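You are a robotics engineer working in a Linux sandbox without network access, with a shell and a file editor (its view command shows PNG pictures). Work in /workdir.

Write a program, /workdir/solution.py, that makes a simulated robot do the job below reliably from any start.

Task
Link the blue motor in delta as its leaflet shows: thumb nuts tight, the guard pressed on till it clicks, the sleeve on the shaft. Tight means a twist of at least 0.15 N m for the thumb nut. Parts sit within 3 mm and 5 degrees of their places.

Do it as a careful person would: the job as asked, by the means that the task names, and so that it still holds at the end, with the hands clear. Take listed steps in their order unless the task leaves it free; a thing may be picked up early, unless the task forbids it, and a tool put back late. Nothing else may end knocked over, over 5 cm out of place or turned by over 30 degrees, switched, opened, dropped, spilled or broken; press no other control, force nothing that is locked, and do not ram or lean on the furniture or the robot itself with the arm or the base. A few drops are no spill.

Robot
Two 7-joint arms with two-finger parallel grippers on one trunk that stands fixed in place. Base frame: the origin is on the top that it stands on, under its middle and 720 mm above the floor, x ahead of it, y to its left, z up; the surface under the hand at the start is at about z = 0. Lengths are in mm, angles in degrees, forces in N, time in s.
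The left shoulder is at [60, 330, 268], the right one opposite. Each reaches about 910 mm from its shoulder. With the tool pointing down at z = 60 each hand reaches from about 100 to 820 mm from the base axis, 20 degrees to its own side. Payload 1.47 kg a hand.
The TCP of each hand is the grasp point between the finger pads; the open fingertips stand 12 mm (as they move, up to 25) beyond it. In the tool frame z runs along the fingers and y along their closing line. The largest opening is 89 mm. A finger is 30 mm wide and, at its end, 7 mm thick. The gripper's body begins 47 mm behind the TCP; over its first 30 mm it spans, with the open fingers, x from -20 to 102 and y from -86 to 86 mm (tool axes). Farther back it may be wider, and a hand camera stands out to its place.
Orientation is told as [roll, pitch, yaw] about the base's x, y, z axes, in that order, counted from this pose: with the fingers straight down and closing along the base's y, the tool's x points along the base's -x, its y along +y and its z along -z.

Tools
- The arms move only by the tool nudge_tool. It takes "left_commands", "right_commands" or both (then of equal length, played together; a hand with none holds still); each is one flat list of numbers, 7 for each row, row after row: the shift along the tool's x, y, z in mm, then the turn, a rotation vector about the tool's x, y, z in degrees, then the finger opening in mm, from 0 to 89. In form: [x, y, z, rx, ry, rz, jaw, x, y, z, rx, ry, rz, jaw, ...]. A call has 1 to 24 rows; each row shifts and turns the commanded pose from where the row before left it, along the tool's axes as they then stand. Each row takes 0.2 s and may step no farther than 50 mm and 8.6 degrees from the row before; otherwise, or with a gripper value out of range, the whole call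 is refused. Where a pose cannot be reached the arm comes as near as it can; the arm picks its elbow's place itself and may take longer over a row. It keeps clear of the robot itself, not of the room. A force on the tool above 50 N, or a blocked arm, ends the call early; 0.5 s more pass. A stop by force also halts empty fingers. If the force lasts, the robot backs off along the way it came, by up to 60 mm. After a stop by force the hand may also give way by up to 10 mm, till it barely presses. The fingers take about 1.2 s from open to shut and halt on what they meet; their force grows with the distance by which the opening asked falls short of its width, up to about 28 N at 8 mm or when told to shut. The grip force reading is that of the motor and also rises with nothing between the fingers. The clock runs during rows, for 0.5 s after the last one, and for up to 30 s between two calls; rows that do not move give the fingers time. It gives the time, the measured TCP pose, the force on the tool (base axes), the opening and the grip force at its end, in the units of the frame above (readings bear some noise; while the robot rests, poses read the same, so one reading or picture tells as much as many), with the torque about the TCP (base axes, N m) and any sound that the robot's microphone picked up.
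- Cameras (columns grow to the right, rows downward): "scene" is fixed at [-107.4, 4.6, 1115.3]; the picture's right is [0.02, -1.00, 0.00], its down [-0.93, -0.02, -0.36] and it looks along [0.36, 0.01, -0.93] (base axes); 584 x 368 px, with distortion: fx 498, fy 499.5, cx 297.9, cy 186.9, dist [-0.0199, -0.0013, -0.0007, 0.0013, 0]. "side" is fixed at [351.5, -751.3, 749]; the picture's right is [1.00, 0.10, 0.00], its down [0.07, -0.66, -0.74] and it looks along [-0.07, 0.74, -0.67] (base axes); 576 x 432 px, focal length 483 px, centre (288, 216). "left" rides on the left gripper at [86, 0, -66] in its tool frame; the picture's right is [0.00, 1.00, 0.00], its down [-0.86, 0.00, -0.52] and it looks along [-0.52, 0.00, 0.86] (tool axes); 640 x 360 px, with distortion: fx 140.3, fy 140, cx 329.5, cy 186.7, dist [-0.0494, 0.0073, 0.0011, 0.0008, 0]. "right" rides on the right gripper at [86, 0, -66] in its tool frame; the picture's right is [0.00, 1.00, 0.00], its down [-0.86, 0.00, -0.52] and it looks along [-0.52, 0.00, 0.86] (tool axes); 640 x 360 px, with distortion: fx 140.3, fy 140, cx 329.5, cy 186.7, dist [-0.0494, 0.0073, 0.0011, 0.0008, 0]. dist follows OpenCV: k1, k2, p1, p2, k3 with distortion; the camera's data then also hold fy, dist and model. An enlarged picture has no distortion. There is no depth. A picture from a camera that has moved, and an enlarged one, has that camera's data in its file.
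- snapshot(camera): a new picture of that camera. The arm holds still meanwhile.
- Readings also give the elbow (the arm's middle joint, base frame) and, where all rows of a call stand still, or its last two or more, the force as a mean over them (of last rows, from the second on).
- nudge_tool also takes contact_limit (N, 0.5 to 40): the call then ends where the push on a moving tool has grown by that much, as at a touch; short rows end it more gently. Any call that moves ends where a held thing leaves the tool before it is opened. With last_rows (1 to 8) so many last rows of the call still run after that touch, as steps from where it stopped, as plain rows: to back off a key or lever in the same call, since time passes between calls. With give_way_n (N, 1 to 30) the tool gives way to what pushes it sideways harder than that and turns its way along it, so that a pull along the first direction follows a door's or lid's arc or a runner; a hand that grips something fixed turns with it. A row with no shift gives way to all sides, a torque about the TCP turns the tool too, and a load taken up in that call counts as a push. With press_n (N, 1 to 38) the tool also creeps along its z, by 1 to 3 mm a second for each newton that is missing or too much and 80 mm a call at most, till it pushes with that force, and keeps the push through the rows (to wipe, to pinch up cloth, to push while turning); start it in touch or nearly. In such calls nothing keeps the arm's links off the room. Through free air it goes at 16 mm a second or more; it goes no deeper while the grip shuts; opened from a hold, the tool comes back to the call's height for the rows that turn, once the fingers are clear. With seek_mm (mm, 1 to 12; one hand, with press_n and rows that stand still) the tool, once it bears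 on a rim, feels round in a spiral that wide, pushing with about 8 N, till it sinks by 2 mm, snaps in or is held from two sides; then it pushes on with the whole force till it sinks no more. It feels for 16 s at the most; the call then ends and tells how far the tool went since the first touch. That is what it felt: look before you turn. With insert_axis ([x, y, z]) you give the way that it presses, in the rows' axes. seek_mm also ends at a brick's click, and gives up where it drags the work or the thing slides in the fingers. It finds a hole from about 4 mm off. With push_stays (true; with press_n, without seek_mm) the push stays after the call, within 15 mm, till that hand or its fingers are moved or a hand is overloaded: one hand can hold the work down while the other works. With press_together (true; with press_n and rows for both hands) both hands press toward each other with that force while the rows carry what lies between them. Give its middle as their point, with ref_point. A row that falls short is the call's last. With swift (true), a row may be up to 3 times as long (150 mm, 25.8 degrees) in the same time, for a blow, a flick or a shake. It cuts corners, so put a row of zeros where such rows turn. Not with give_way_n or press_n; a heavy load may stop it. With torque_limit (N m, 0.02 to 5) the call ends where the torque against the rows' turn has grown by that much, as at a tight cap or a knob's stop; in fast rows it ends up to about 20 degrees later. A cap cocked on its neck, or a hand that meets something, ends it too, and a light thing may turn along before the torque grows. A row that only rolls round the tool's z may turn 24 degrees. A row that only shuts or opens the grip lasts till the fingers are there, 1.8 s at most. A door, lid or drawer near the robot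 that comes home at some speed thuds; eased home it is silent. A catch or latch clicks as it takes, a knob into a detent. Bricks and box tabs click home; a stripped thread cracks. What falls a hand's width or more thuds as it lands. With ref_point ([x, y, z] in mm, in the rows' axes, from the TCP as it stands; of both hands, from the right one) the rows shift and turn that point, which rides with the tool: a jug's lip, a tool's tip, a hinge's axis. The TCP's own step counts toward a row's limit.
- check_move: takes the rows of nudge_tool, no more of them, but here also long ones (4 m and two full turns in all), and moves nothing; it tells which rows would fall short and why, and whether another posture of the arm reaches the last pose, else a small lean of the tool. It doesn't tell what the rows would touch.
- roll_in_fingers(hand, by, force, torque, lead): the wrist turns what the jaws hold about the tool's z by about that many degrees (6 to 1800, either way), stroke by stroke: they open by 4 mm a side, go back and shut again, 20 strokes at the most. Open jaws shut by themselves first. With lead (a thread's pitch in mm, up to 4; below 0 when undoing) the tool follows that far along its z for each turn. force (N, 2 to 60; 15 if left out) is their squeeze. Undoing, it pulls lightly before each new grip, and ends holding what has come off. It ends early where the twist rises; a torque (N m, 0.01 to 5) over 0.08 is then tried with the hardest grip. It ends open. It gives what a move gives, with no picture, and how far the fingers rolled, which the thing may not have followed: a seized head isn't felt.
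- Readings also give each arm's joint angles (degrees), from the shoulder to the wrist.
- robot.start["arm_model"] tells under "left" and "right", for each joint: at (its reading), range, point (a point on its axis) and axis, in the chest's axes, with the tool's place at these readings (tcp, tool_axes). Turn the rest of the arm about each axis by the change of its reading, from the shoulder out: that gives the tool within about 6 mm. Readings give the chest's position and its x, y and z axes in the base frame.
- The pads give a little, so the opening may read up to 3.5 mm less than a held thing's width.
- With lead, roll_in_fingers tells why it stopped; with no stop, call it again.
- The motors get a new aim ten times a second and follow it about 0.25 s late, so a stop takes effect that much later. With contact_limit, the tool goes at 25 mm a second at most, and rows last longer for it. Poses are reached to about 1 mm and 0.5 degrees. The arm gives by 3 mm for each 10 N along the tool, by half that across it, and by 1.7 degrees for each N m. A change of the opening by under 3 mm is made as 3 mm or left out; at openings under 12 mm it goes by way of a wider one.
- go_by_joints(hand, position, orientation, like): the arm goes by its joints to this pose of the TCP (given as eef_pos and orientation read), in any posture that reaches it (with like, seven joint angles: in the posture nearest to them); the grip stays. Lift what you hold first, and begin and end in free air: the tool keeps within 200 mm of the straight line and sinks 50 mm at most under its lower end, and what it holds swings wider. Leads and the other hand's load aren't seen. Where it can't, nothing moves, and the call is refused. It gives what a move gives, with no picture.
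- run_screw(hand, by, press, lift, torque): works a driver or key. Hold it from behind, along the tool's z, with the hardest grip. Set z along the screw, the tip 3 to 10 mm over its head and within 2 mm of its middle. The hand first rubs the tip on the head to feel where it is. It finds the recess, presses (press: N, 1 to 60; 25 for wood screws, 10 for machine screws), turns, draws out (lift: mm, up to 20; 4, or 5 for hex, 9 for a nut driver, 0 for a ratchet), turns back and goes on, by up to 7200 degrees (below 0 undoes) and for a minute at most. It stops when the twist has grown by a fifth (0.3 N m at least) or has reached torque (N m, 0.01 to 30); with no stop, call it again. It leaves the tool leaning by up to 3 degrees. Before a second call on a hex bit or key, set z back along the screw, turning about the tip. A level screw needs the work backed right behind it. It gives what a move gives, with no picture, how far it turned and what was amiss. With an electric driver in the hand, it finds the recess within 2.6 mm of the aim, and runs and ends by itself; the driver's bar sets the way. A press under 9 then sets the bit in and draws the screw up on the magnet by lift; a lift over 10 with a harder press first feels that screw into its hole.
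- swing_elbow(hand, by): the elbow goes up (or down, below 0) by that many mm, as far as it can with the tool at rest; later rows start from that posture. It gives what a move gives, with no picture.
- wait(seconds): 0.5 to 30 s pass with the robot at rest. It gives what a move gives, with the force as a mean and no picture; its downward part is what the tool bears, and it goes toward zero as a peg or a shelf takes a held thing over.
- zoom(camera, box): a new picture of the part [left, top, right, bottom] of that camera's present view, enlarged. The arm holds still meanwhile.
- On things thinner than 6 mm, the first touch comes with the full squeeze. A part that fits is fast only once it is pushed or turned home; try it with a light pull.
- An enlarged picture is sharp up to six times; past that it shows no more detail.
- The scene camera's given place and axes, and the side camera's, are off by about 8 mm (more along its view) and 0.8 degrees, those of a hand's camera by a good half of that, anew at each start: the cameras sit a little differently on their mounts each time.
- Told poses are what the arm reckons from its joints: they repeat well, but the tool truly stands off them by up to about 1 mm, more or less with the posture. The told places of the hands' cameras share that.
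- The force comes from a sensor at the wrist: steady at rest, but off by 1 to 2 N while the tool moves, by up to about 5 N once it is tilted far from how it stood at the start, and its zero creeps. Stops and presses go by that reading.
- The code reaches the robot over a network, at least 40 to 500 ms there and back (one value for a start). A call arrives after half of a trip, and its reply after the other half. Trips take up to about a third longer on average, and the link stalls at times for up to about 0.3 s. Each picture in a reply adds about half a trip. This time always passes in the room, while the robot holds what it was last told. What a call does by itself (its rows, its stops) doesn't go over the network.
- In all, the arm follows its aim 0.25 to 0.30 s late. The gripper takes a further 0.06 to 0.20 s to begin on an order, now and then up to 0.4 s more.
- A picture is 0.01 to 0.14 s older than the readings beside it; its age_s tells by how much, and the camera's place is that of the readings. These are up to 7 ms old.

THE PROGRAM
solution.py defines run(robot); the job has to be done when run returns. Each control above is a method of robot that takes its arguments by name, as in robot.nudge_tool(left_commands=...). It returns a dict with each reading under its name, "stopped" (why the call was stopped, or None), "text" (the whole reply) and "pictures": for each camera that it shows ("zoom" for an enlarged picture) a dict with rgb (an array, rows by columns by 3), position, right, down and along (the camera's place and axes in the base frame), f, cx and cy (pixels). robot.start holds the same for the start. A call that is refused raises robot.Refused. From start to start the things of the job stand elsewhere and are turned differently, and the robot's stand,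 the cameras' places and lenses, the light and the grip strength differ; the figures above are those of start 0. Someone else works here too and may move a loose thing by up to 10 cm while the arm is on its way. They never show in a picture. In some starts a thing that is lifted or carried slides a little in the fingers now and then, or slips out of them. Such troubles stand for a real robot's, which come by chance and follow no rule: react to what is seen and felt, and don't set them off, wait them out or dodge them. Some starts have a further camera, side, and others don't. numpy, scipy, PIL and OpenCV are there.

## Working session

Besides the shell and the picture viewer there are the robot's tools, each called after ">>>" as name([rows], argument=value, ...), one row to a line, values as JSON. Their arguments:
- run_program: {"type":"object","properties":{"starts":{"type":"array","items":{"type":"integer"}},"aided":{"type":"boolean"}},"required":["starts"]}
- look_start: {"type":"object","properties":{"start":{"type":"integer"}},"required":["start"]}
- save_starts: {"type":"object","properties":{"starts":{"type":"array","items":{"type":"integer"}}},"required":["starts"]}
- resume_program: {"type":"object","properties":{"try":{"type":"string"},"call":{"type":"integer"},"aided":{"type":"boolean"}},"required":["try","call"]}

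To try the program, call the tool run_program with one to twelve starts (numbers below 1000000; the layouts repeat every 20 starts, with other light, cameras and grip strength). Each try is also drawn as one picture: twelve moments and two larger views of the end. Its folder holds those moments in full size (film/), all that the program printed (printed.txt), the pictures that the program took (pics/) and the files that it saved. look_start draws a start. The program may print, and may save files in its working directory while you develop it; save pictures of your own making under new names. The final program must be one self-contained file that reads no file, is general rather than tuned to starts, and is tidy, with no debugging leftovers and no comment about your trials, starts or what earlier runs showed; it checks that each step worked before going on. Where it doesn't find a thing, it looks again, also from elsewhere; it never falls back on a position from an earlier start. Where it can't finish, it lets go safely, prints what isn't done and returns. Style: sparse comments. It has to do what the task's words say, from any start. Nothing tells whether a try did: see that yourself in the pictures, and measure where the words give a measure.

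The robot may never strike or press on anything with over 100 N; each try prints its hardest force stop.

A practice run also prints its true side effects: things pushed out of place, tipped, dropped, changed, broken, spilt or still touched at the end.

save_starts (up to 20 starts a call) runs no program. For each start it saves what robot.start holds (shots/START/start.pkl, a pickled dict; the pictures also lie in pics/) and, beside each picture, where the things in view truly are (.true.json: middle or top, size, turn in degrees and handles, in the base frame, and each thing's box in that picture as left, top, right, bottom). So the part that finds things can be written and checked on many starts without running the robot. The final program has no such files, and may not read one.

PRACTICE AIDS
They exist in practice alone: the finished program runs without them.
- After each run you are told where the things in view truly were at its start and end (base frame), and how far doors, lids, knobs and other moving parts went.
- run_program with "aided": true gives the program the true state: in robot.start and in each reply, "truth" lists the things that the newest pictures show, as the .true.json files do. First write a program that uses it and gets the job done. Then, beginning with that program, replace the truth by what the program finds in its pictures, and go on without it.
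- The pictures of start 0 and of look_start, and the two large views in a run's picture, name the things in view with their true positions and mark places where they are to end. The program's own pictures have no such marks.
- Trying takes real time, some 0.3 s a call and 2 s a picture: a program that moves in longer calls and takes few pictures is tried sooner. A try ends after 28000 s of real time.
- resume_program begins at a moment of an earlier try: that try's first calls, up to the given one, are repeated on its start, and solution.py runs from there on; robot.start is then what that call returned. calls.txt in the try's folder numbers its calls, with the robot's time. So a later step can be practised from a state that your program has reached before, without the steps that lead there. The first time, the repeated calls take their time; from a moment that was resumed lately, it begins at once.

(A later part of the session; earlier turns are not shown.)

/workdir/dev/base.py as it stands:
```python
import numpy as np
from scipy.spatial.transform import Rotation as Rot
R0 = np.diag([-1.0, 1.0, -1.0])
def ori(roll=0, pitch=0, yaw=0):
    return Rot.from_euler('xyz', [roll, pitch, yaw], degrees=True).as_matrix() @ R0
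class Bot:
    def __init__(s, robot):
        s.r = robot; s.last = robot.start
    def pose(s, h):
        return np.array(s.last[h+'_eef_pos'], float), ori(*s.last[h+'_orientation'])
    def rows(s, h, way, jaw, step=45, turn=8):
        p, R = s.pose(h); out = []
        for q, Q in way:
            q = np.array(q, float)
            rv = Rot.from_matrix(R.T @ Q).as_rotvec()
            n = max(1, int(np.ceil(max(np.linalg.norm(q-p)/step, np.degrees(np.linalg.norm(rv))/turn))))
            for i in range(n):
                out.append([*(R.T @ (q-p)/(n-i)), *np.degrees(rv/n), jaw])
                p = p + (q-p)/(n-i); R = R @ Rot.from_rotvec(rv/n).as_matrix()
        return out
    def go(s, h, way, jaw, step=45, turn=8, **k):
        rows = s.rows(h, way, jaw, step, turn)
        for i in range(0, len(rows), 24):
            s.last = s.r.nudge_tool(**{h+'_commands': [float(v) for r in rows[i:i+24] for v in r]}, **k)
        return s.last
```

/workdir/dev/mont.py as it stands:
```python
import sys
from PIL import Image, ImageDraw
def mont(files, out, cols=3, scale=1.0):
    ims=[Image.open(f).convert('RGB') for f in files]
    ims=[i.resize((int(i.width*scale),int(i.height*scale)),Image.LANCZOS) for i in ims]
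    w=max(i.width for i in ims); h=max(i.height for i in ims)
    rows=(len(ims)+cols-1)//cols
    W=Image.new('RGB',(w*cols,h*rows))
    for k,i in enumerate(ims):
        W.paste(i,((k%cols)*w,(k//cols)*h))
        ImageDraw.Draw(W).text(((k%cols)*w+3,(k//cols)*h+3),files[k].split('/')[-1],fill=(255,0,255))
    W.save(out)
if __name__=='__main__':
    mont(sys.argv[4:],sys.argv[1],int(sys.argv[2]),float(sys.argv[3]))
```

View /tmp/a.png

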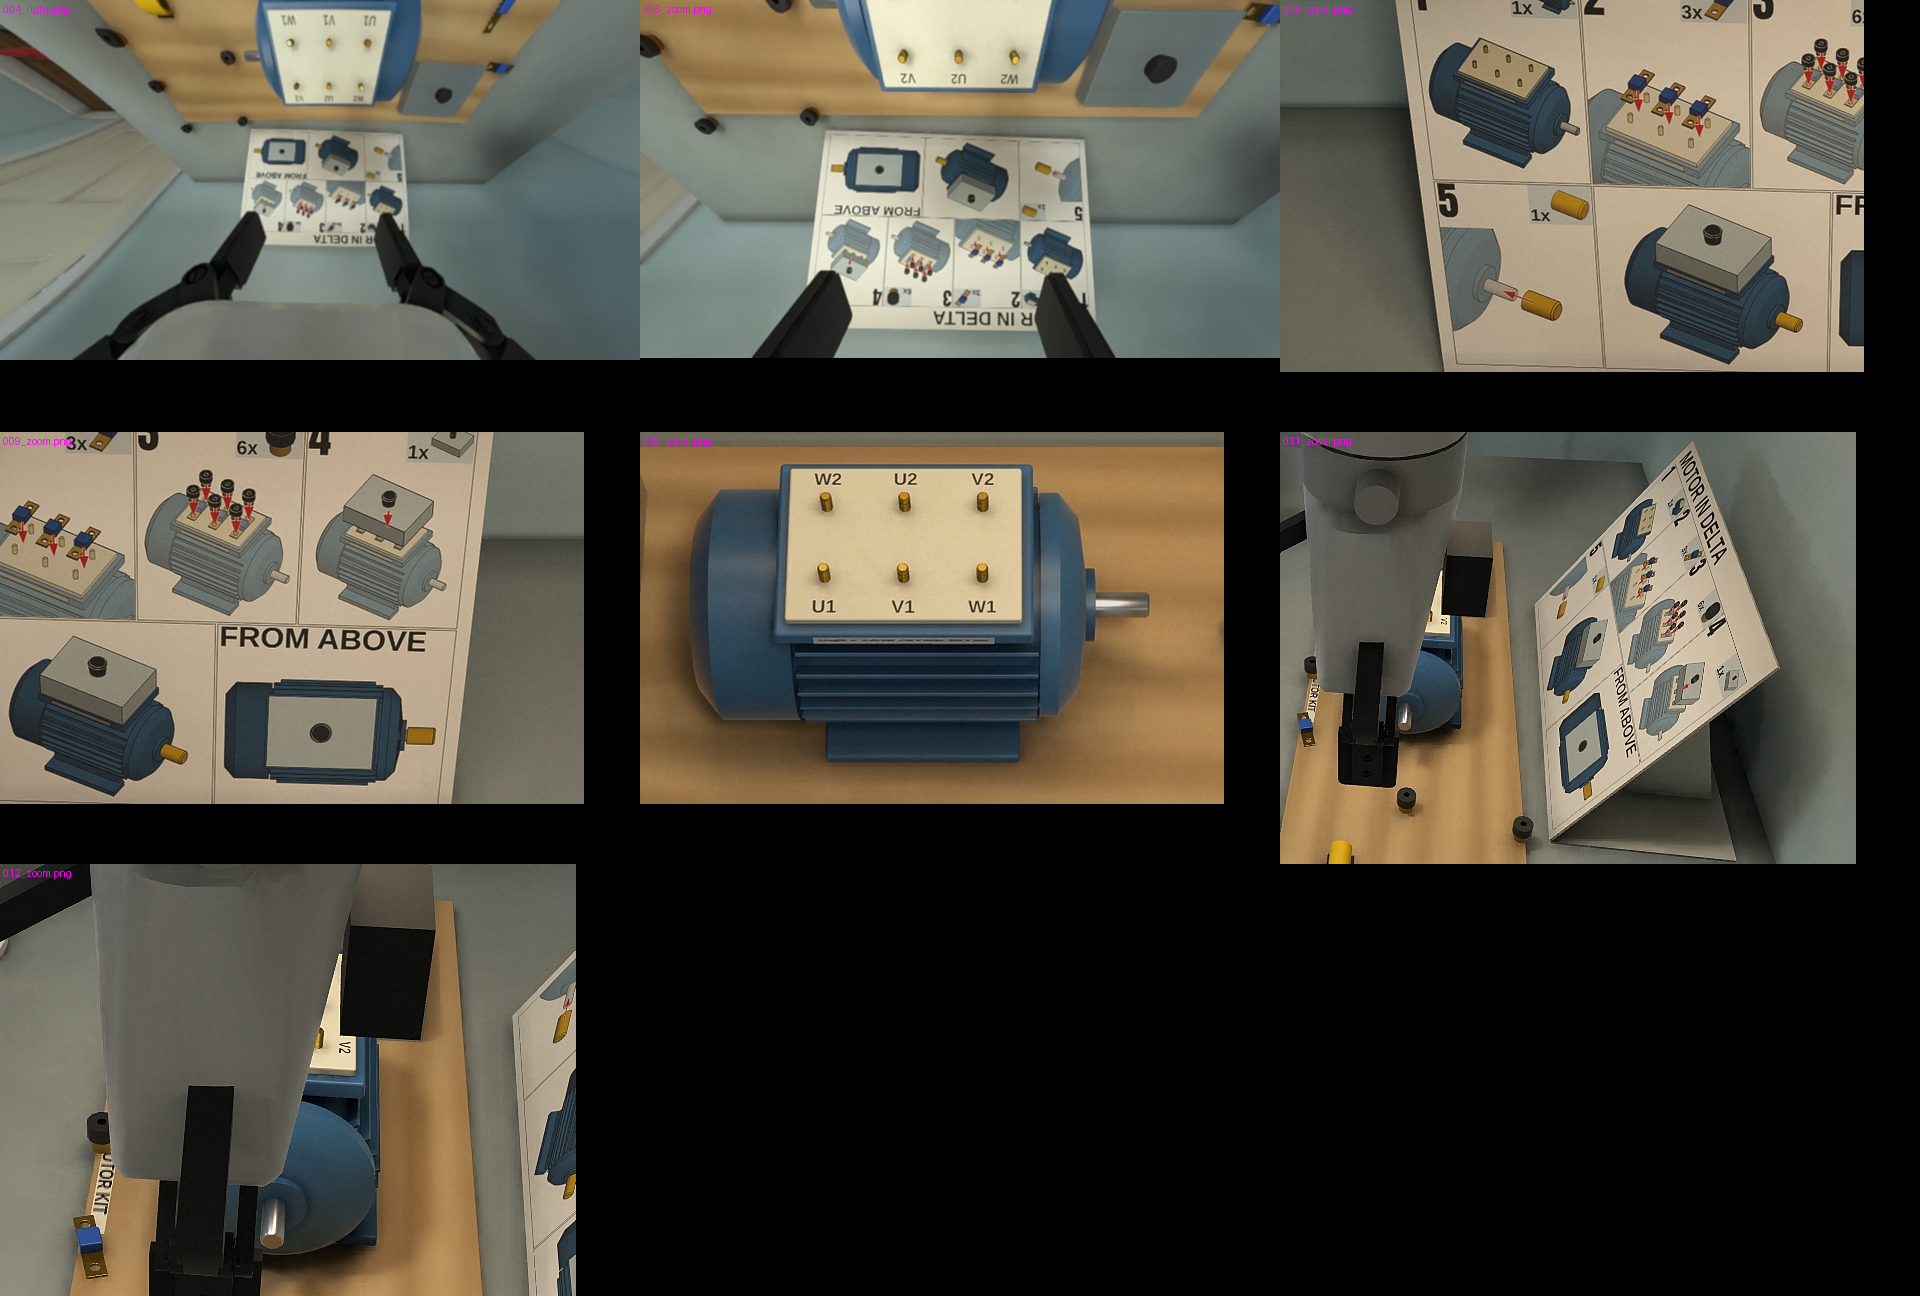

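```bash
cd /workdir; cat >> dev/base.py <<'EOF'
CAM = np.array([86.0, 0, -66])
def project(pic, P):
    d = np.atleast_2d(P) - pic['position']
    x, y = d @ pic['right'] / (d @ pic['along']), d @ pic['down'] / (d @ pic['along'])
    if 'dist' in pic:
        k1, k2, p1, p2, k3 = pic['dist']; r2 = x*x+y*y; g = 1+k1*r2+k2*r2*r2+k3*r2**3
        x, y = x*g+2*p1*x*y+p2*(r2+2*x*x), y*g+p1*(r2+2*y*y)+2*p2*x*y
    return np.c_[x*pic['f']+pic['cx'], y*pic.get('fy', pic['f'])+pic['cy']]
def handcam(b, h):
    p, R = b.pose(h); c = dict(b.r.start['pictures'][h])
    c.update(position=p+R@CAM, right=R@[0,1,0], down=R@[-.8559,0,-.517], along=R@[-.517,0,.8559])
    return c
def zoomat(b, cam, P, z=6):
    c = handcam(b, cam) if cam in ('left','right') else b.r.start['pictures'][cam]
    H, W = c['rgb'].shape[:2]
    u, v = project(c, P)[0]; w, hh = W/z/2, H/z/2
    u = np.clip(u, w, W-w); v = np.clip(v, hh, H-hh)
    r = b.r.zoom(camera=cam, box=[int(round(t)) for t in (u-w, v-hh, u+w, v+hh)])
    print(cam, P, r['text'], r['pictures']['zoom']['f'])
    return r['pictures']['zoom']
EOF
cat dev/base.py > solution.py; cat >> solution.py <<'EOF'
def run(robot):
    b = Bot(robot)
    for P in [(296,-212,21),(232,81,21),(236,-18,15),(410,285,39),(296,335,15)]:
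        zoomat(b,'scene',P)
    for P in [(296,-212,21),(333,-317,21),(236,-18,15),(353,-70,80),(353,52,160),(410,285,39)]:
        zoomat(b,'side',P)
    b.go('right', [((296,-212,300), ori(0,0,0)),((296,-212,70), ori(0,0,0))], 89)
    zoomat(b,'right',(296,-212,21),3)
    b.go('right', [((296,-240,70), ori(0,0,90))], 89)
    zoomat(b,'right',(296,-212,21),4)
    robot.snapshot(camera='right')
    zoomat(b,'right',(353,-70,80),3)
    b.go('right', [((333,-317,70), ori(0,0,0))], 89)
    zoomat(b,'right',(333,-317,21),6)
    b.go('left', [((296,335,300), ori(0,0,0)),((296,335,60), ori(0,0,0))], 89)
    zoomat(b,'left',(296,335,15),4)
    b.go('left', [((296,335,60), ori(0,0,-90))], 89)
    zoomat(b,'left',(296,335,15),4)
    b.go('left', [((350,300,130), ori(0,0,0)),((410,285,110), ori(0,0,0))], 89)
    zoomat(b,'left',(410,285,39),2)
    b.go('left', [((350,300,250), ori(0,0,0)),((360,52,220), ori(0,0,0))], 89)
    zoomat(b,'left',(360,52,160),2)
    robot.snapshot(camera='left')
    zoomat(b,'left',(340,52,160),6)
EOF
```

```text
(no output)
```

>>> run_program(starts=[0], aided=true)

```text
start 0: the program ran to its end; ended at 23 s after 29 calls; force stops 0; side effects: none; picture: runs/003_start0/film.png
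truly, at the start (base frame, mm): blue strap link middle [236.0, -18.0, 15.0], turned -163.0 degrees; blue strap link middle [370.0, 404.0, 15.0], turned 176.0 degrees; blue strap link middle [296.0, 335.0, 15.0], turned -90.0 degrees; shaft sleeve middle [296.0, -212.0, 21.0], turned 89.0 degrees; thumb nut middle [232.0, 81.0, 21.0], turned -162.0 degrees; thumb nut middle [401.0, -308.0, 21.0], turned -60.0 degrees; thumb nut middle [503.0, -328.0, 12.0], turned -35.0 degrees; thumb nut middle [483.0, -156.0, 21.0], turned 115.0 degrees; thumb nut middle [360.0, -128.0, 21.0], turned -82.0 degrees; thumb nut middle [333.0, -317.0, 21.0], turned -107.0 degrees; clear guard middle [410.0, 285.0, 39.0], turned -90.0 degrees; blue motor middle [353.0, 52.0, 89.0], turned -90.0 degrees; motor kit board middle [358.0, 50.0, 7.0], turned -90.0 degrees; motor leaflet middle [616.0, 54.0, 133.0], turned -92.0 degrees
truly, at the end (base frame, mm): blue strap link middle [236.0, -18.0, 15.0], turned -163.0 degrees; blue strap link middle [370.0, 404.0, 15.0], turned 176.0 degrees; blue strap link middle [296.0, 335.0, 15.0], turned -90.0 degrees; shaft sleeve middle [296.0, -212.0, 21.0], turned 89.0 degrees; thumb nut middle [232.0, 81.0, 21.0], turned -162.0 degrees; thumb nut middle [401.0, -308.0, 21.0], turned -60.0 degrees; thumb nut middle [503.0, -328.0, 12.0], turned -35.0 degrees; thumb nut middle [483.0, -156.0, 21.0], turned 115.0 degrees; thumb nut middle [360.0, -128.0, 21.0], turned -82.0 degrees; thumb nut middle [333.0, -317.0, 21.0], turned -107.0 degrees; clear guard middle [410.0, 285.0, 39.0], turned -90.0 degrees; blue motor middle [353.0, 52.0, 89.0], turned -90.0 degrees; motor kit board middle [358.0, 50.0, 7.0], turned -90.0 degrees; motor leaflet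 middle [616.0, 54.0, 133.0], turned -92.0 degrees
scene (296, -212, 21) 6.01 times; it has an f, cx and cy of its own 2994.0
scene (232, 81, 21) 5.96 times; it has an f, cx and cy of its own 2965.9
scene (236, -18, 15) 5.96 times; it has an f, cx and cy of its own 2965.9
scene (410, 285, 39) 5.99 times; it has an f, cx and cy of its own 2981.1
scene (296, 335, 15) 5.92 times; it has an f, cx and cy of its own 2945.8
side (296, -212, 21) 6.00 times; it has an f, cx and cy of its own 2900.3
side (333, -317, 21) 6.00 times; it has an f, cx and cy of its own 2900.3
side (236, -18, 15) 6.00 times; it has an f, cx and cy of its own 2900.3
side (353, -70, 80) 6.00 times; it has an f, cx and cy of its own 2900.3
side (353, 52, 160) 6.00 times; it has an f, cx and cy of its own 2900.3
side (410, 285, 39) 6.00 times; it has an f, cx and cy of its own 2900.3
right (296, -212, 21) 2.87 times; it has an f, cx and cy of its own 402.7
right (296, -212, 21) 3.87 times; it has an f, cx and cy of its own 543.2
right (353, -70, 80) 2.67 times; it has an f, cx and cy of its own 375.0
right (333, -317, 21) 5.90 times; it has an f, cx and cy of its own 827.6
left (296, 335, 15) 3.88 times; it has an f, cx and cy of its own 544.9
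left (296, 335, 15) 3.89 times; it has an f, cx and cy of its own 545.4
left (410, 285, 39) 1.84 times; it has an f, cx and cy of its own 258.7
left (360, 52, 160) 1.85 times; it has an f, cx and cy of its own 258.9
left (340, 52, 160) 5.90 times; it has an f, cx and cy of its own 827.6
```

```bash
cd /workdir; F=$(ls runs/003_start0/pics/*.png | grep -v 000_); python3 dev/mont.py /tmp/a.png 3 1 $(echo "$F" | head -11); python3 dev/mont.py /tmp/b.png 3 1 $(echo "$F" | tail -n +12)
```

```text
(no output)
```

View /tmp/a.png

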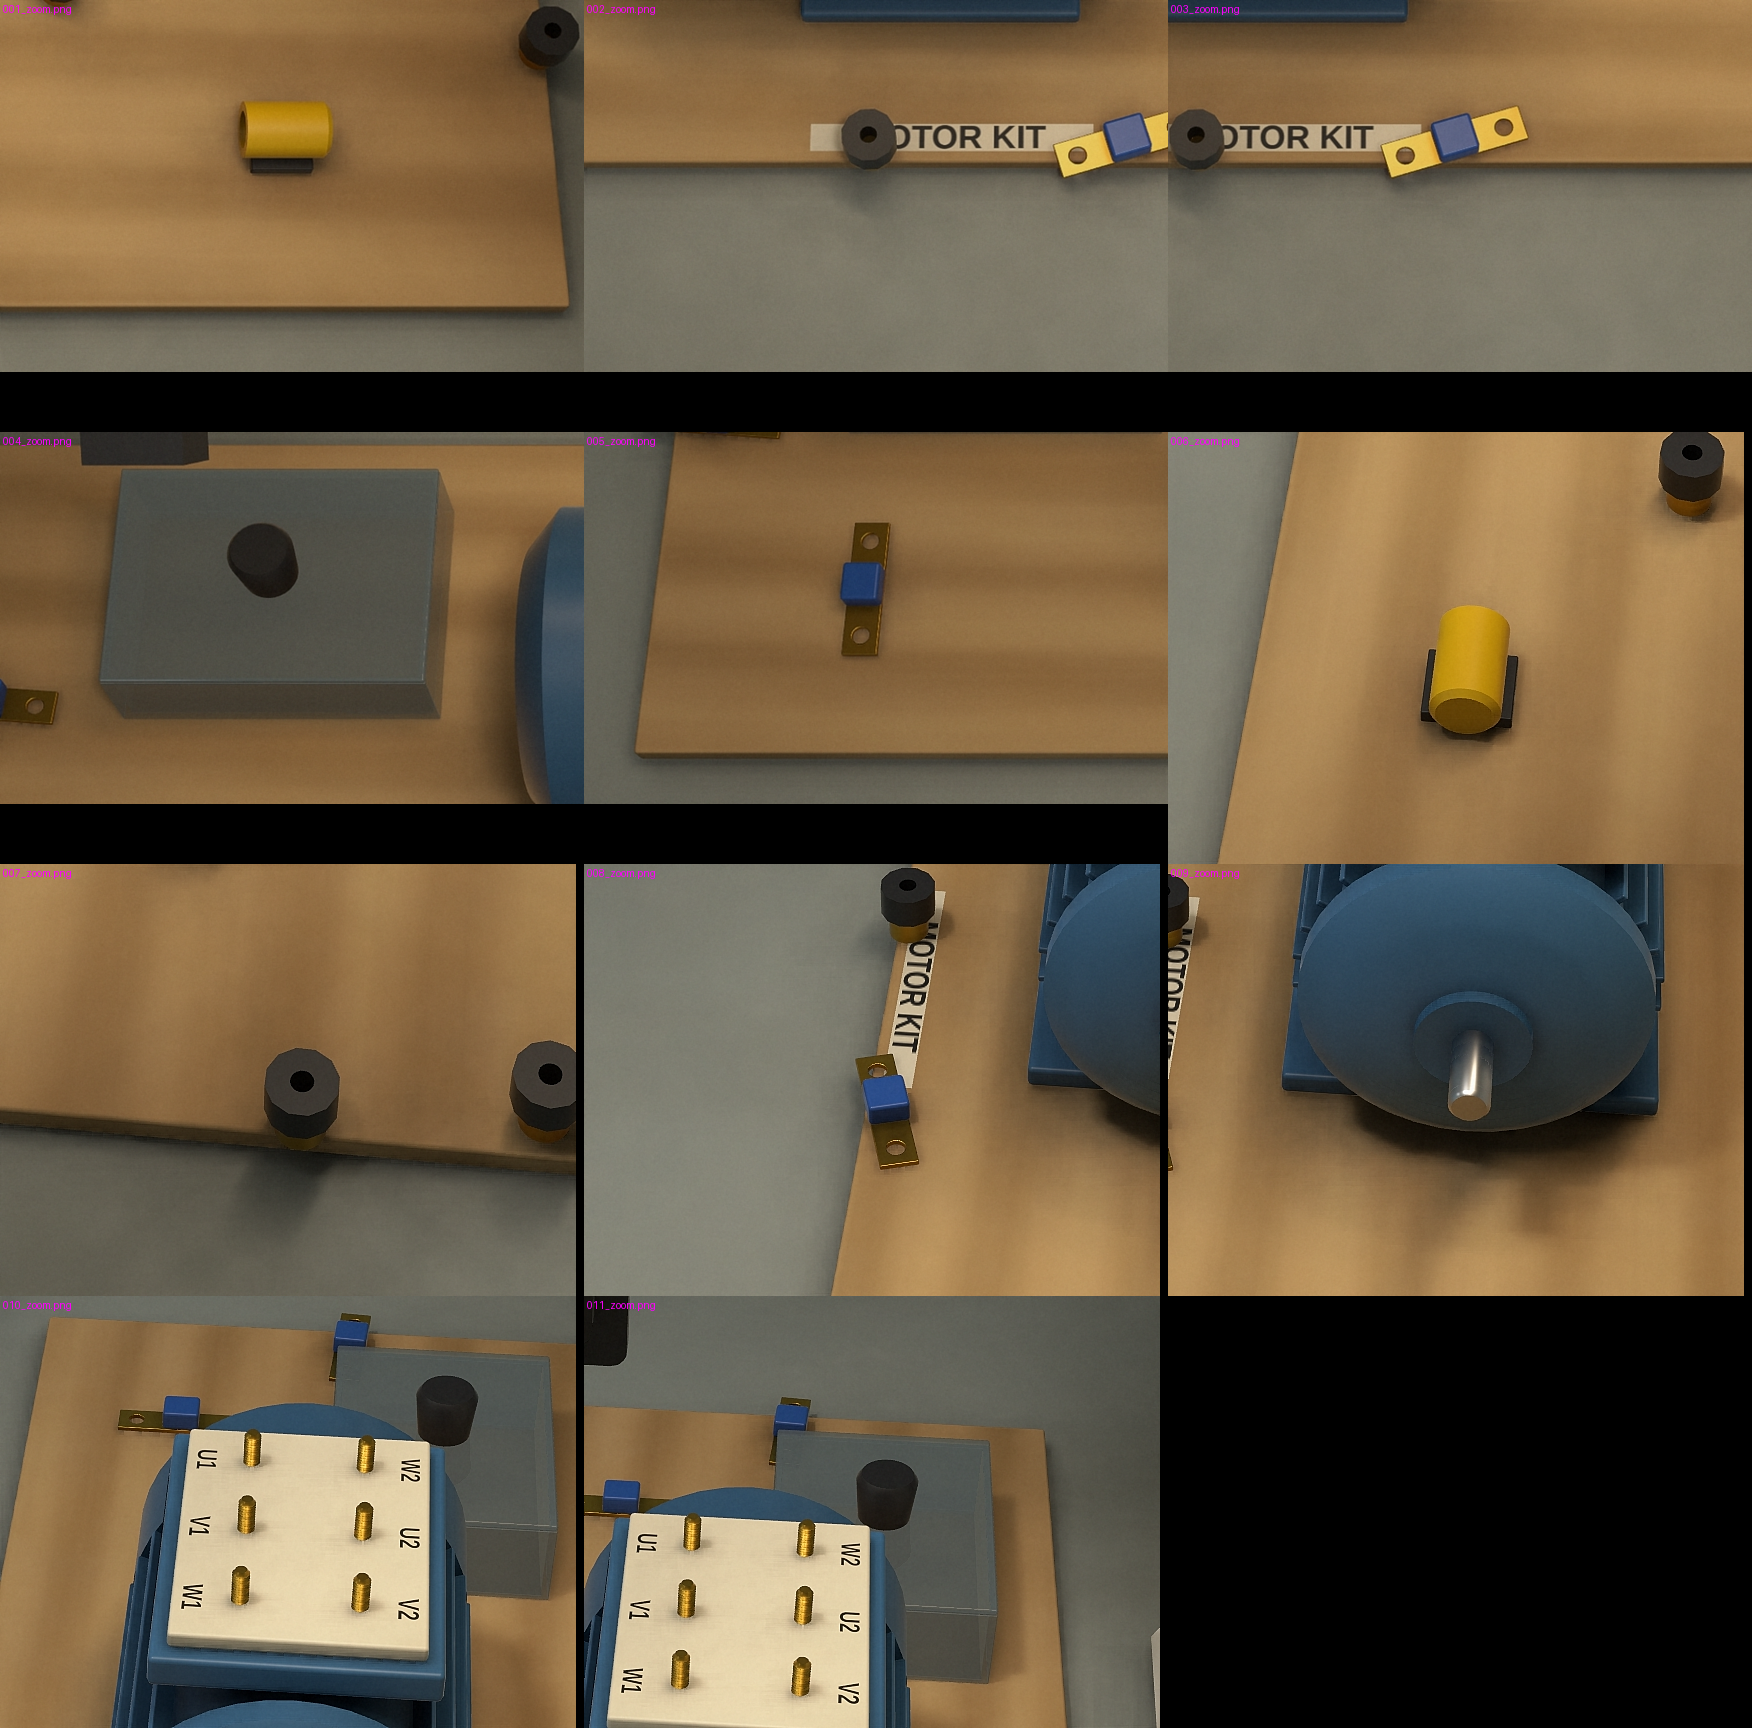

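View /tmp/b.png

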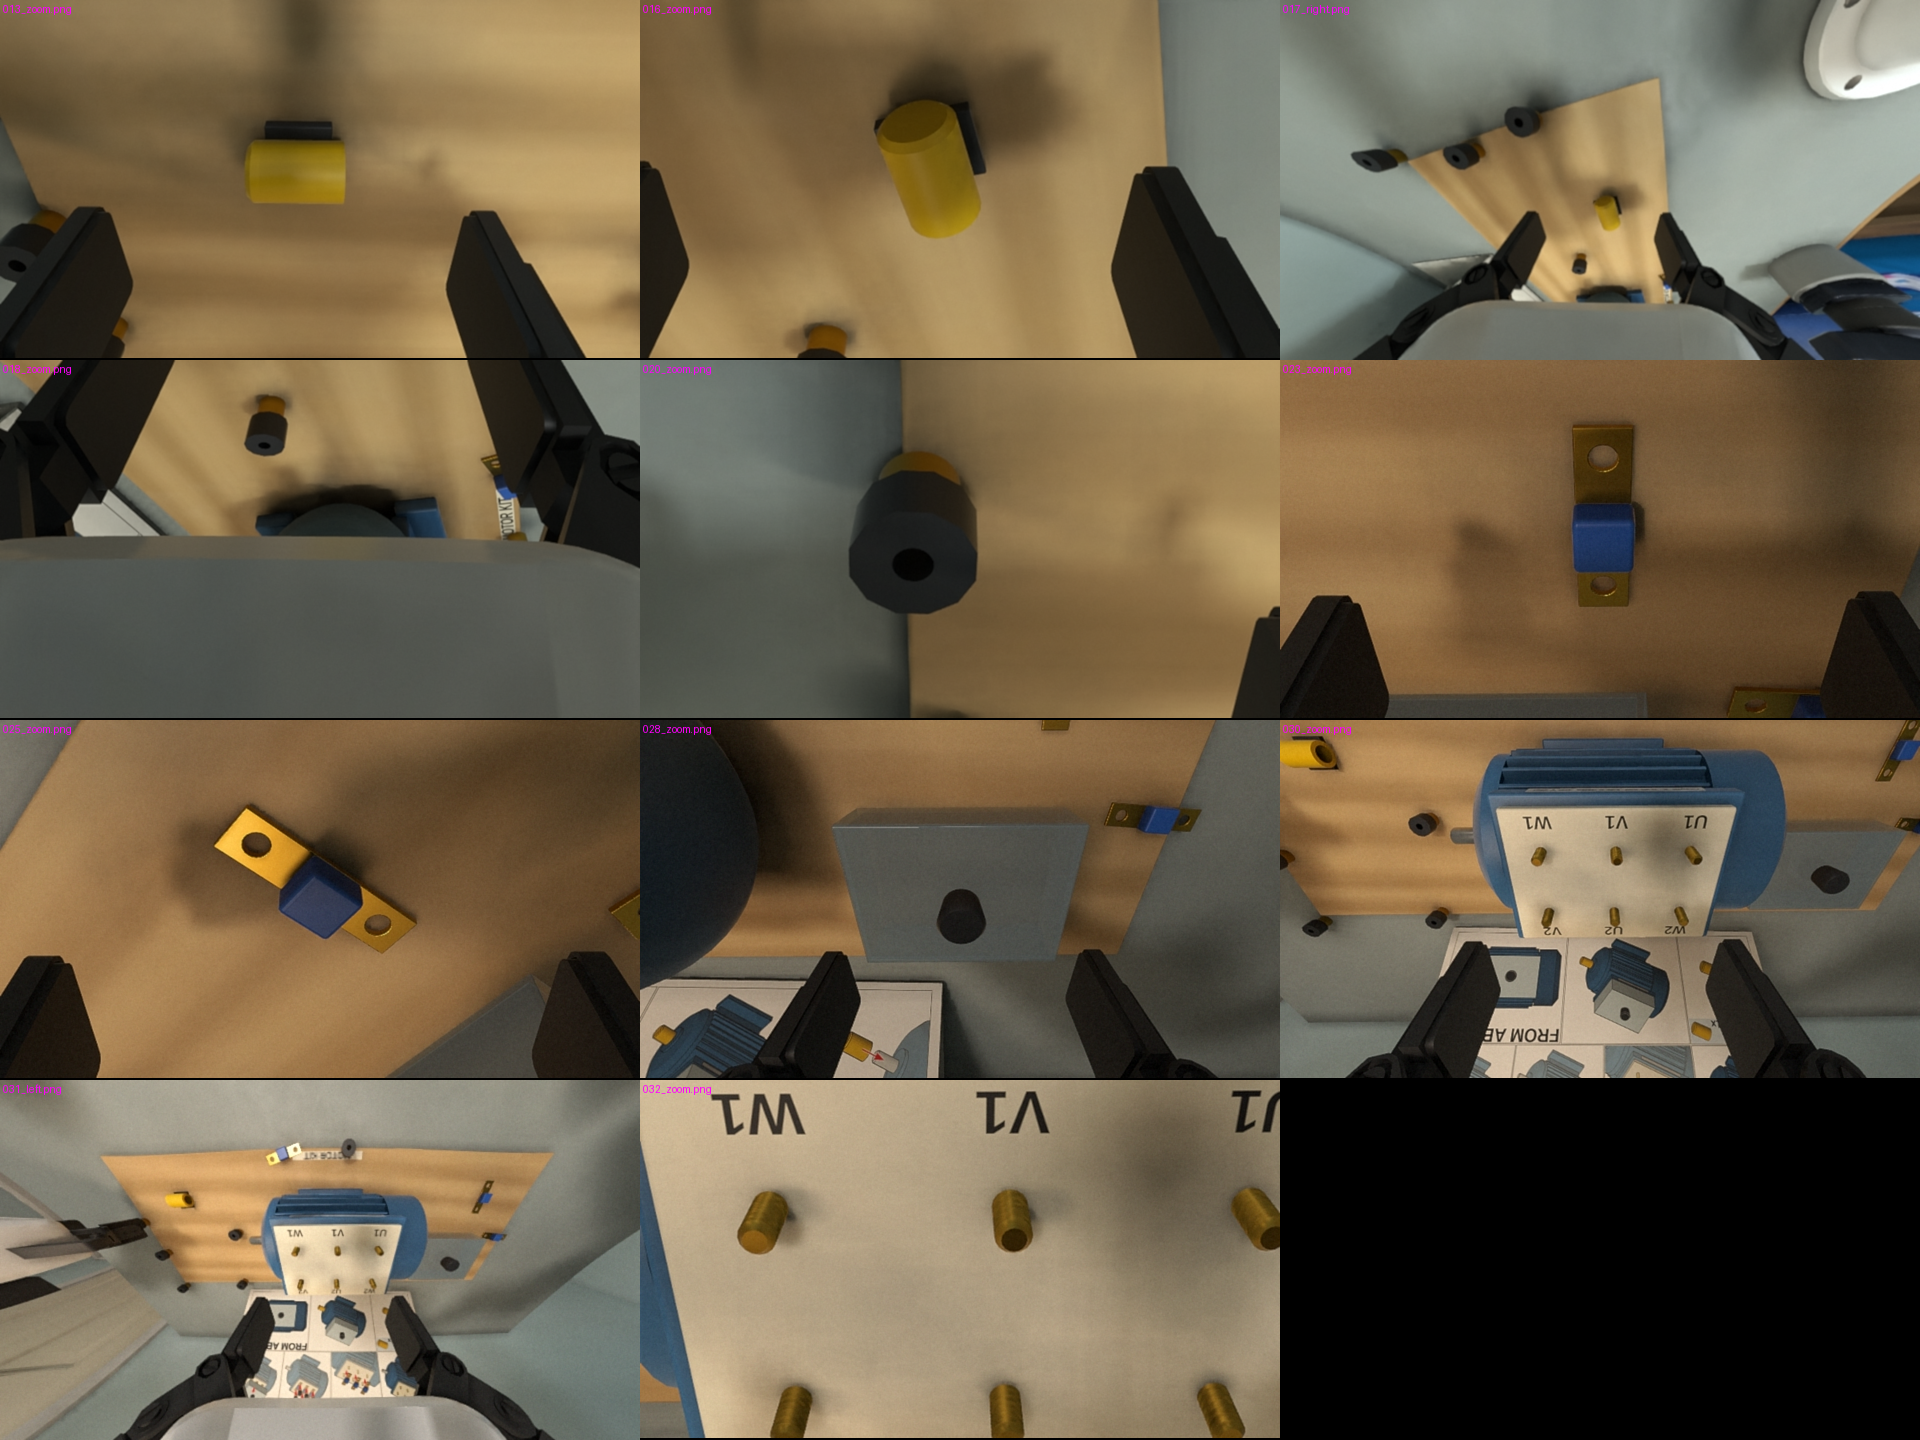

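>>> save_starts(starts=[20,21,22,23,24,25,26,27,28,29,30,31,32,33,34,35,36,37,38,39])

```text
shots/20: start.pkl, pics/000_scene.true.json, pics/000_right.true.json, pics/000_left.true.json, pics/000_side.true.json
shots/21: start.pkl, pics/000_scene.true.json, pics/000_right.true.json, pics/000_left.true.json, pics/000_side.true.json
shots/22: start.pkl, pics/000_scene.true.json, pics/000_right.true.json, pics/000_left.true.json, pics/000_side.true.json
shots/23: start.pkl, pics/000_scene.true.json, pics/000_right.true.json, pics/000_left.true.json, pics/000_side.true.json
shots/24: start.pkl, pics/000_scene.true.json, pics/000_right.true.json, pics/000_left.true.json, pics/000_side.true.json
shots/25: start.pkl, pics/000_scene.true.json, pics/000_right.true.json, pics/000_left.true.json, pics/000_side.true.json
shots/26: start.pkl, pics/000_scene.true.json, pics/000_right.true.json, pics/000_left.true.json, pics/000_side.true.json
shots/27: start.pkl, pics/000_scene.true.json, pics/000_right.true.json, pics/000_left.true.json, pics/000_side.true.json
shots/28: start.pkl, pics/000_scene.true.json, pics/000_right.true.json, pics/000_left.true.json, pics/000_side.true.json
shots/29: start.pkl, pics/000_scene.true.json, pics/000_right.true.json, pics/000_left.true.json, pics/000_side.true.json
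shots/30: start.pkl, pics/000_scene.true.json, pics/000_right.true.json, pics/000_left.true.json, pics/000_side.true.json
shots/31: start.pkl, pics/000_scene.true.json, pics/000_right.true.json, pics/000_left.true.json, pics/000_side.true.json
shots/32: start.pkl, pics/000_scene.true.json, pics/000_right.true.json, pics/000_left.true.json, pics/000_side.true.json
shots/33: start.pkl, pics/000_scene.true.json, pics/000_right.true.json, pics/000_left.true.json, pics/000_side.true.json
shots/34: start.pkl, pics/000_scene.true.json, pics/000_right.true.json, pics/000_left.true.json, pics/000_side.true.json
shots/35: start.pkl, pics/000_scene.true.json, pics/000_right.true.json, pics/000_left.true.json, pics/000_side.true.json
shots/36: start.pkl, pics/000_scene.true.json, pics/000_right.true.json, pics/000_left.true.json, pics/000_side.true.json
shots/37: start.pkl, pics/000_scene.true.json, pics/000_right.true.json, pics/000_left.true.json, pics/000_side.true.json
shots/38: start.pkl, pics/000_scene.true.json, pics/000_right.true.json, pics/000_left.true.json, pics/000_side.true.json
shots/39: start.pkl, pics/000_scene.true.json, pics/000_right.true.json, pics/000_left.true.json, pics/000_side.true.json
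```

```bash
cd /workdir; python3 -c "
import json,pickle
for s in range(20,40):
    d=pickle.load(open(f'shots/{s}/start.pkl','rb'))
    t=json.load(open(f'shots/{s}/pics/000_scene.true.json'))['things']
    print(s,list(d['pictures']),d['left_eef_pos'],d['right_eef_pos'],d['pictures']['scene']['position'], d['pictures']['scene']['f'],d['pictures']['left']['f'],d['pictures']['left']['cx'],d['pictures']['left']['rgb'].shape,d['pictures']['scene']['rgb'].shape)
    if s<28:
      print('    m',[(*map(int,x['centre']),x['yaw']) for x in t if x['name'] in ('blue motor','clear guard')])
      print('    n',[(*map(int,x['centre']),x['tilt']) for x in t if x['name']=='thumb nut'])
      print('    l',[(*map(int,x['centre']),int(x['yaw']),x['tilt']) for x in t if 'strap link' in x['name']])
t=json.load(open(f'shots/2/pics/000_scene.true.json'))['things']
print([x for x in t if x['name'] in ('spares board','links')])
"
```

```text
20 ['scene', 'right', 'left', 'side'] [269.4, 173.0, 427.0] [305.4, -97.0, 397.9] [-88.9  10.  782.4] 309.8 140.3 329.5 (360, 640, 3) (368, 584, 3)
    m [(410, 285, 39, -90.0), (353, 52, 89, -90.0)]
    n [(232, 81, 21, 0), (401, -308, 21, 0), (503, -328, 12, 0), (483, -156, 21, 0), (360, -128, 21, 0), (333, -317, 21, 0)]
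    l [(236, -18, 15, -163, 0), (370, 404, 15, 176, 0), (296, 335, 15, -90, 0)]
21 ['scene', 'right', 'left', 'side'] [375.6, 111.6, 345.1] [295.9, -123.1, 427.3] [ -15.   187.7 1073.7] 498.0 140.3 329.5 (360, 640, 3) (368, 584, 3)
    m [(452, 244, 39, -105.0), (353, 2, 89, -90.0)]
    n [(457, -295, 21, 0), (371, -369, 21, 0), (326, -157, 21, 0), (476, 15, 21, 0), (346, -271, 21, 0), (428, -369, 21, 0)]
    l [(242, 0, 15, -124, 0), (379, 351, 15, 82, 0), (296, 285, 15, -90, 0)]
22 ['scene', 'right', 'left', 'side'] [384.1, 76.6, 340.9] [317.4, -228.9, 409.3] [ -28.6  -45.9 1062.9] 498.0 140.3 329.5 (360, 640, 3) (368, 584, 3)
    m [(410, 185, 39, -90.0), (353, -48, 89, -90.0)]
    n [(250, -113, 21, 0), (581, -289, 10, 90), (419, -318, 21, 0), (465, -65, 21, 0), (374, -288, 21, 0), (480, -397, 21, 0)]
    l [(235, -44, 15, 118, 0), (373, 278, 15, -96, 0), (296, 235, 15, -90, 0)]
23 ['scene', 'right', 'left', 'side'] [358.0, 159.8, 361.6] [354.9, -165.5, 358.3] [-87.6   2.  783. ] 241.1 140.3 329.5 (360, 640, 3) (368, 584, 3)
    m [(410, 235, 39, -90.0), (353, 2, 89, -90.0)]
    n [(249, -103, 21, 0), (379, -212, 21, 0), (445, -282, 21, 0), (453, 113, 21, 0), (324, -337, 21, 0), (354, -426, 10, 90)]
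    l [(237, 131, 15, -6, 0), (246, 40, 15, 17, 0), (296, 285, 15, -90, 0)]
24 ['scene', 'right', 'left', 'side'] [371.7, 123.3, 366.6] [353.0, -169.4, 315.2] [-149.  -117.9 1080.6] 470.8 140.3 329.5 (360, 640, 3) (368, 584, 3)
    m [(311, 258, 39, 113.0), (253, 2, 89, -90.0)]
    n [(277, -181, 21, 0), (149, 28, 21, 0), (199, -160, 21, 0), (404, -182, 12, 0), (372, -369, 21, 0), (117, -156, 12, 0)]
    l [(144, -39, 15, 124, 0), (123, 89, 12, -22, 28), (196, 285, 15, -90, 0)]
25 ['scene', 'right', 'left', 'side'] [377.0, 105.5, 315.9] [333.7, -205.2, 366.6] [-161.9    2.  1086.4] 498.0 140.3 329.5 (360, 640, 3) (368, 584, 3)
    m [(363, 236, 39, -176.0), (253, -48, 89, -90.0)]
    n [(379, -412, 21, 0), (237, -270, 21, 0), (138, -155, 21, 0), (368, -126, 21, 0), (306, -328, 21, 0), (251, -433, 12, 0)]
    l [(288, 132, 15, -21, 0), (219, 282, 15, 36, 0), (196, 235, 15, -90, 0)]
26 ['scene', 'right', 'left', 'side'] [380.6, 91.4, 316.0] [379.1, -264.9, 336.4] [ -77.7 -184.8 1062.9] 498.0 140.3 329.5 (360, 640, 3) (368, 584, 3)
    m [(324, 225, 39, 39.0), (253, -48, 89, -90.0)]
    n [(132, -219, 21, 0), (131, -184, 21, 0), (246, -276, 21, 0), (403, -178, 12, 0), (259, -373, 21, 0), (208, -204, 21, 0)]
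    l [(133, 69, 15, 160, 0), (203, 326, 13, -155, 16), (196, 235, 15, -90, 0)]
27 ['scene', 'right', 'left', 'side'] [394.6, 381.6, 359.3] [493.4, 2.1, 315.7] [ -26.9  233.3 1069.1] 419.4 140.3 329.5 (360, 640, 3) (368, 584, 3)
    m [(376, 351, 39, 35.0), (303, 102, 89, -90.0)]
    n [(429, -159, 21, 0), (297, -88, 21, 0), (297, -45, 21, 0), (396, -90, 21, 0), (338, -94, 21, 0), (330, -227, 21, 0)]
    l [(172, 142, 13, 60, 16), (170, 223, 8, 180, 90), (203, 467, 15, 119, 0)]
28 ['scene', 'right', 'left', 'side'] [381.6, 88.0, 360.6] [415.3, -204.6, 377.0] [ -95.6  -70.9 1088.1] 498.0 140.3 329.5 (360, 640, 3) (368, 584, 3)
29 ['scene', 'right', 'left', 'side'] [357.2, 160.1, 358.4] [375.6, -111.7, 315.7] [-151.8 -190.3 1022.8] 403.1 140.3 329.5 (360, 640, 3) (368, 584, 3)
30 ['scene', 'right', 'left', 'side'] [357.2, 160.1, 316.2] [379.9, -93.2, 353.4] [ -66.9   58.1 1133.2] 498.0 140.3 329.5 (360, 640, 3) (368, 584, 3)
31 ['scene', 'right', 'left', 'side'] [372.7, 120.9, 361.6] [345.8, -182.5, 315.5] [ -87.1  -86.7 1047.4] 498.0 140.3 329.5 (360, 640, 3) (368, 584, 3)
32 ['scene', 'right', 'left', 'side'] [342.4, 190.8, 393.0] [349.3, -177.2, 391.4] [ -93.   -82.8 1065.5] 483.8 140.3 329.5 (360, 640, 3) (368, 584, 3)
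33 ['scene', 'right', 'left', 'side'] [334.8, 416.1, 386.3] [384.7, 71.6, 316.1] [ -57.6   49.8 1109.1] 485.7 140.3 329.5 (360, 640, 3) (368, 584, 3)
34 ['scene', 'right', 'left', 'side'] [319.3, -31.0, 379.8] [334.2, -416.5, 345.8] [-92.8 183.6 950.8] 454.8 140.3 329.5 (360, 640, 3) (368, 584, 3)
35 ['scene', 'right', 'left', 'side'] [345.5, 184.8, 391.4] [362.3, -148.4, 364.0] [ -59.    68.9 1092.8] 498.0 140.3 329.5 (360, 640, 3) (368, 584, 3)
36 ['scene', 'right', 'left', 'side'] [371.9, 124.7, 369.5] [374.5, -115.6, 315.8] [ -36.8   11.3 1161.2] 496.5 140.3 329.5 (360, 640, 3) (368, 584, 3)
37 ['scene', 'right', 'left', 'side'] [462.1, 21.9, 315.5] [223.3, -230.3, 445.5] [ -77.7   74.1 1050.2] 432.3 140.3 329.5 (360, 640, 3) (368, 584, 3)
38 ['scene', 'right', 'left', 'side'] [356.1, 162.9, 385.7] [359.8, -153.5, 373.7] [  18.5   29.5 1119.7] 472.0 140.3 329.5 (360, 640, 3) (368, 584, 3)
39 ['scene', 'right', 'left', 'side'] [385.1, 71.7, 315.7] [350.9, -172.6, 316.1] [-148.3  -71.  1124.2] 498.0 140.3 329.5 (360, 640, 3) (368, 584, 3)
[{'name': 'spares board', 'centre': [422.0, -300.0, 705.0], 'size': [224.0, 106.0, 9.0], 'yaw': -90.0, 'tilt': 0, 'foot_top_z': [700.0, 709.0], 'box': [531, 16, 600, 150]}, {'name': 'links', 'centre': [430.0, -222.0, 717.0], 'size': [76.0, 46.0, 16.0], 'yaw': 0.0, 'tilt': 0, 'foot_top_z': [709.0, 725.0], 'box': [559, 31, 600, 114]}]
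```

```bash
cd /workdir; python3 dev/mont.py /tmp/a.png 3 1 shots/{2,4,7,13,15,17,22,24,33}/pics/000_side.png; python3 -c "
import json,pickle
for s in range(40):
    d=pickle.load(open(f'shots/{s}/start.pkl','rb'))
    p=d['pictures']['side']
    o={}
    for c in ('scene','side','left','right'):
        for x in json.load(open(f'shots/{s}/pics/000_{c}.true.json'))['things']:
            if x['name'] not in ('blue motor','clear guard','shaft sleeve','motor kit board','motor leaflet','thumb nut','blue strap link'): o[x['name']]=(x['centre'],x['size'])
    print(s,p['position'],p['f'],o if s<20 else '')
"
```

```text
0 [ 351.5 -751.3  749. ] 483.4 {}
1 [ 195.5 -697.5  818.9] 593.5 {}
2 [190.9 619.9 797.6] 593.5 {'spares board': ([422.0, -300.0, 705.0], [224.0, 106.0, 9.0]), 'links': ([430.0, -222.0, 717.0], [76.0, 46.0, 16.0])}
3 [ 141.7 -426.1 1405.3] 593.5 {'spares board': ([422.0, -250.0, 705.0], [224.0, 106.0, 9.0]), 'links': ([430.0, -172.0, 717.0], [76.0, 46.0, 16.0])}
4 [ 439.1 -724.9  736.1] 570.2 {}
5 [  -9.4  874.1 1595.1] 593.5 {'spares board': ([322.0, -300.0, 705.0], [224.0, 106.0, 9.0]), 'links': ([330.0, -222.0, 717.0], [76.0, 46.0, 16.0])}
6 [ 150.2 -862.3  465.7] 463.9 {'spares board': ([322.0, -300.0, 705.0], [224.0, 106.0, 9.0]), 'fuses': ([330.0, -300.0, 717.0], [76.0, 46.0, 16.0])}
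7 [ 261.2 -887.4  931.9] 593.5 {}
8 [ 208.1 -730.6  785.7] 593.5 {}
9 [ 266.7  312.  1386.5] 593.5 {}
10 [ 201.4 -833.7  715.4] 471.8 {}
11 [ 282.8 -647.8  844.7] 573.1 {}
12 [  51.8 -747.6  702.6] 593.5 {'links': ([430.0, -172.0, 717.0], [76.0, 46.0, 16.0]), 'spares board': ([422.0, -250.0, 705.0], [224.0, 106.0, 9.0]), 'fuses': ([430.0, -250.0, 717.0], [76.0, 46.0, 16.0])}
13 [ 101.5  458.3 1416.1] 593.5 {'links': ([330.0, -72.0, 717.0], [76.0, 46.0, 16.0]), 'spares board': ([322.0, -150.0, 705.0], [224.0, 106.0, 9.0])}
14 [ 146.5 -934.   696.1] 494.3 {}
15 [ 419.8 -940.9 1072.3] 593.5 {'spares board': ([422.0, -250.0, 705.0], [224.0, 106.0, 9.0])}
16 [ -69.   517.1 1001.4] 593.5 {'spares board': ([322.0, -250.0, 705.0], [224.0, 106.0, 9.0]), 'links': ([330.0, -172.0, 717.0], [76.0, 46.0, 16.0])}
17 [ 180.9 -799.8  655.1] 511.2 {}
18 [ 54.1 712.9 715.5] 593.5 {}
19 [ 188.9  401.4 1462.4] 593.5 {}
20 [ 218.2 -925.9 1102.9] 593.5 
21 [ 105.1 -787.8  669.9] 552.1 
22 [ 122.6 -812.3  678.3] 593.5 
23 [  91.1 -182.8 1089.9] 593.5 
24 [ 169.4 -802.6  696.9] 544.8 
25 [ 187.1 -746.   845.1] 593.5 
26 [ 124.1 1039.6  860.6] 593.5 
27 [ 343.6 -694.4  518.3] 446.3 
28 [ 284.2 -722.   788.5] 572.0 
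29 [ 311.5 -751.3  710. ] 437.6 
30 [ 292.6 -762.1  807.7] 593.5 
31 [221.7 572.5 841.3] 593.5 
32 [ 247.5 -994.9 1003.6] 593.5 
33 [-468.6 -684.6 1004.6] 593.5 
34 [ -152.2 -1159.5   872.1] 593.5 
35 [ 346.6 -783.   711.5] 459.3 
36 [131.  834.4 705.6] 520.8 
37 [ 133.3 -637.2  861.8] 550.4 
38 [ 208.6 -747.2  823.4] 579.8 
39 [248.7 632.3 908.7] 593.5 
```

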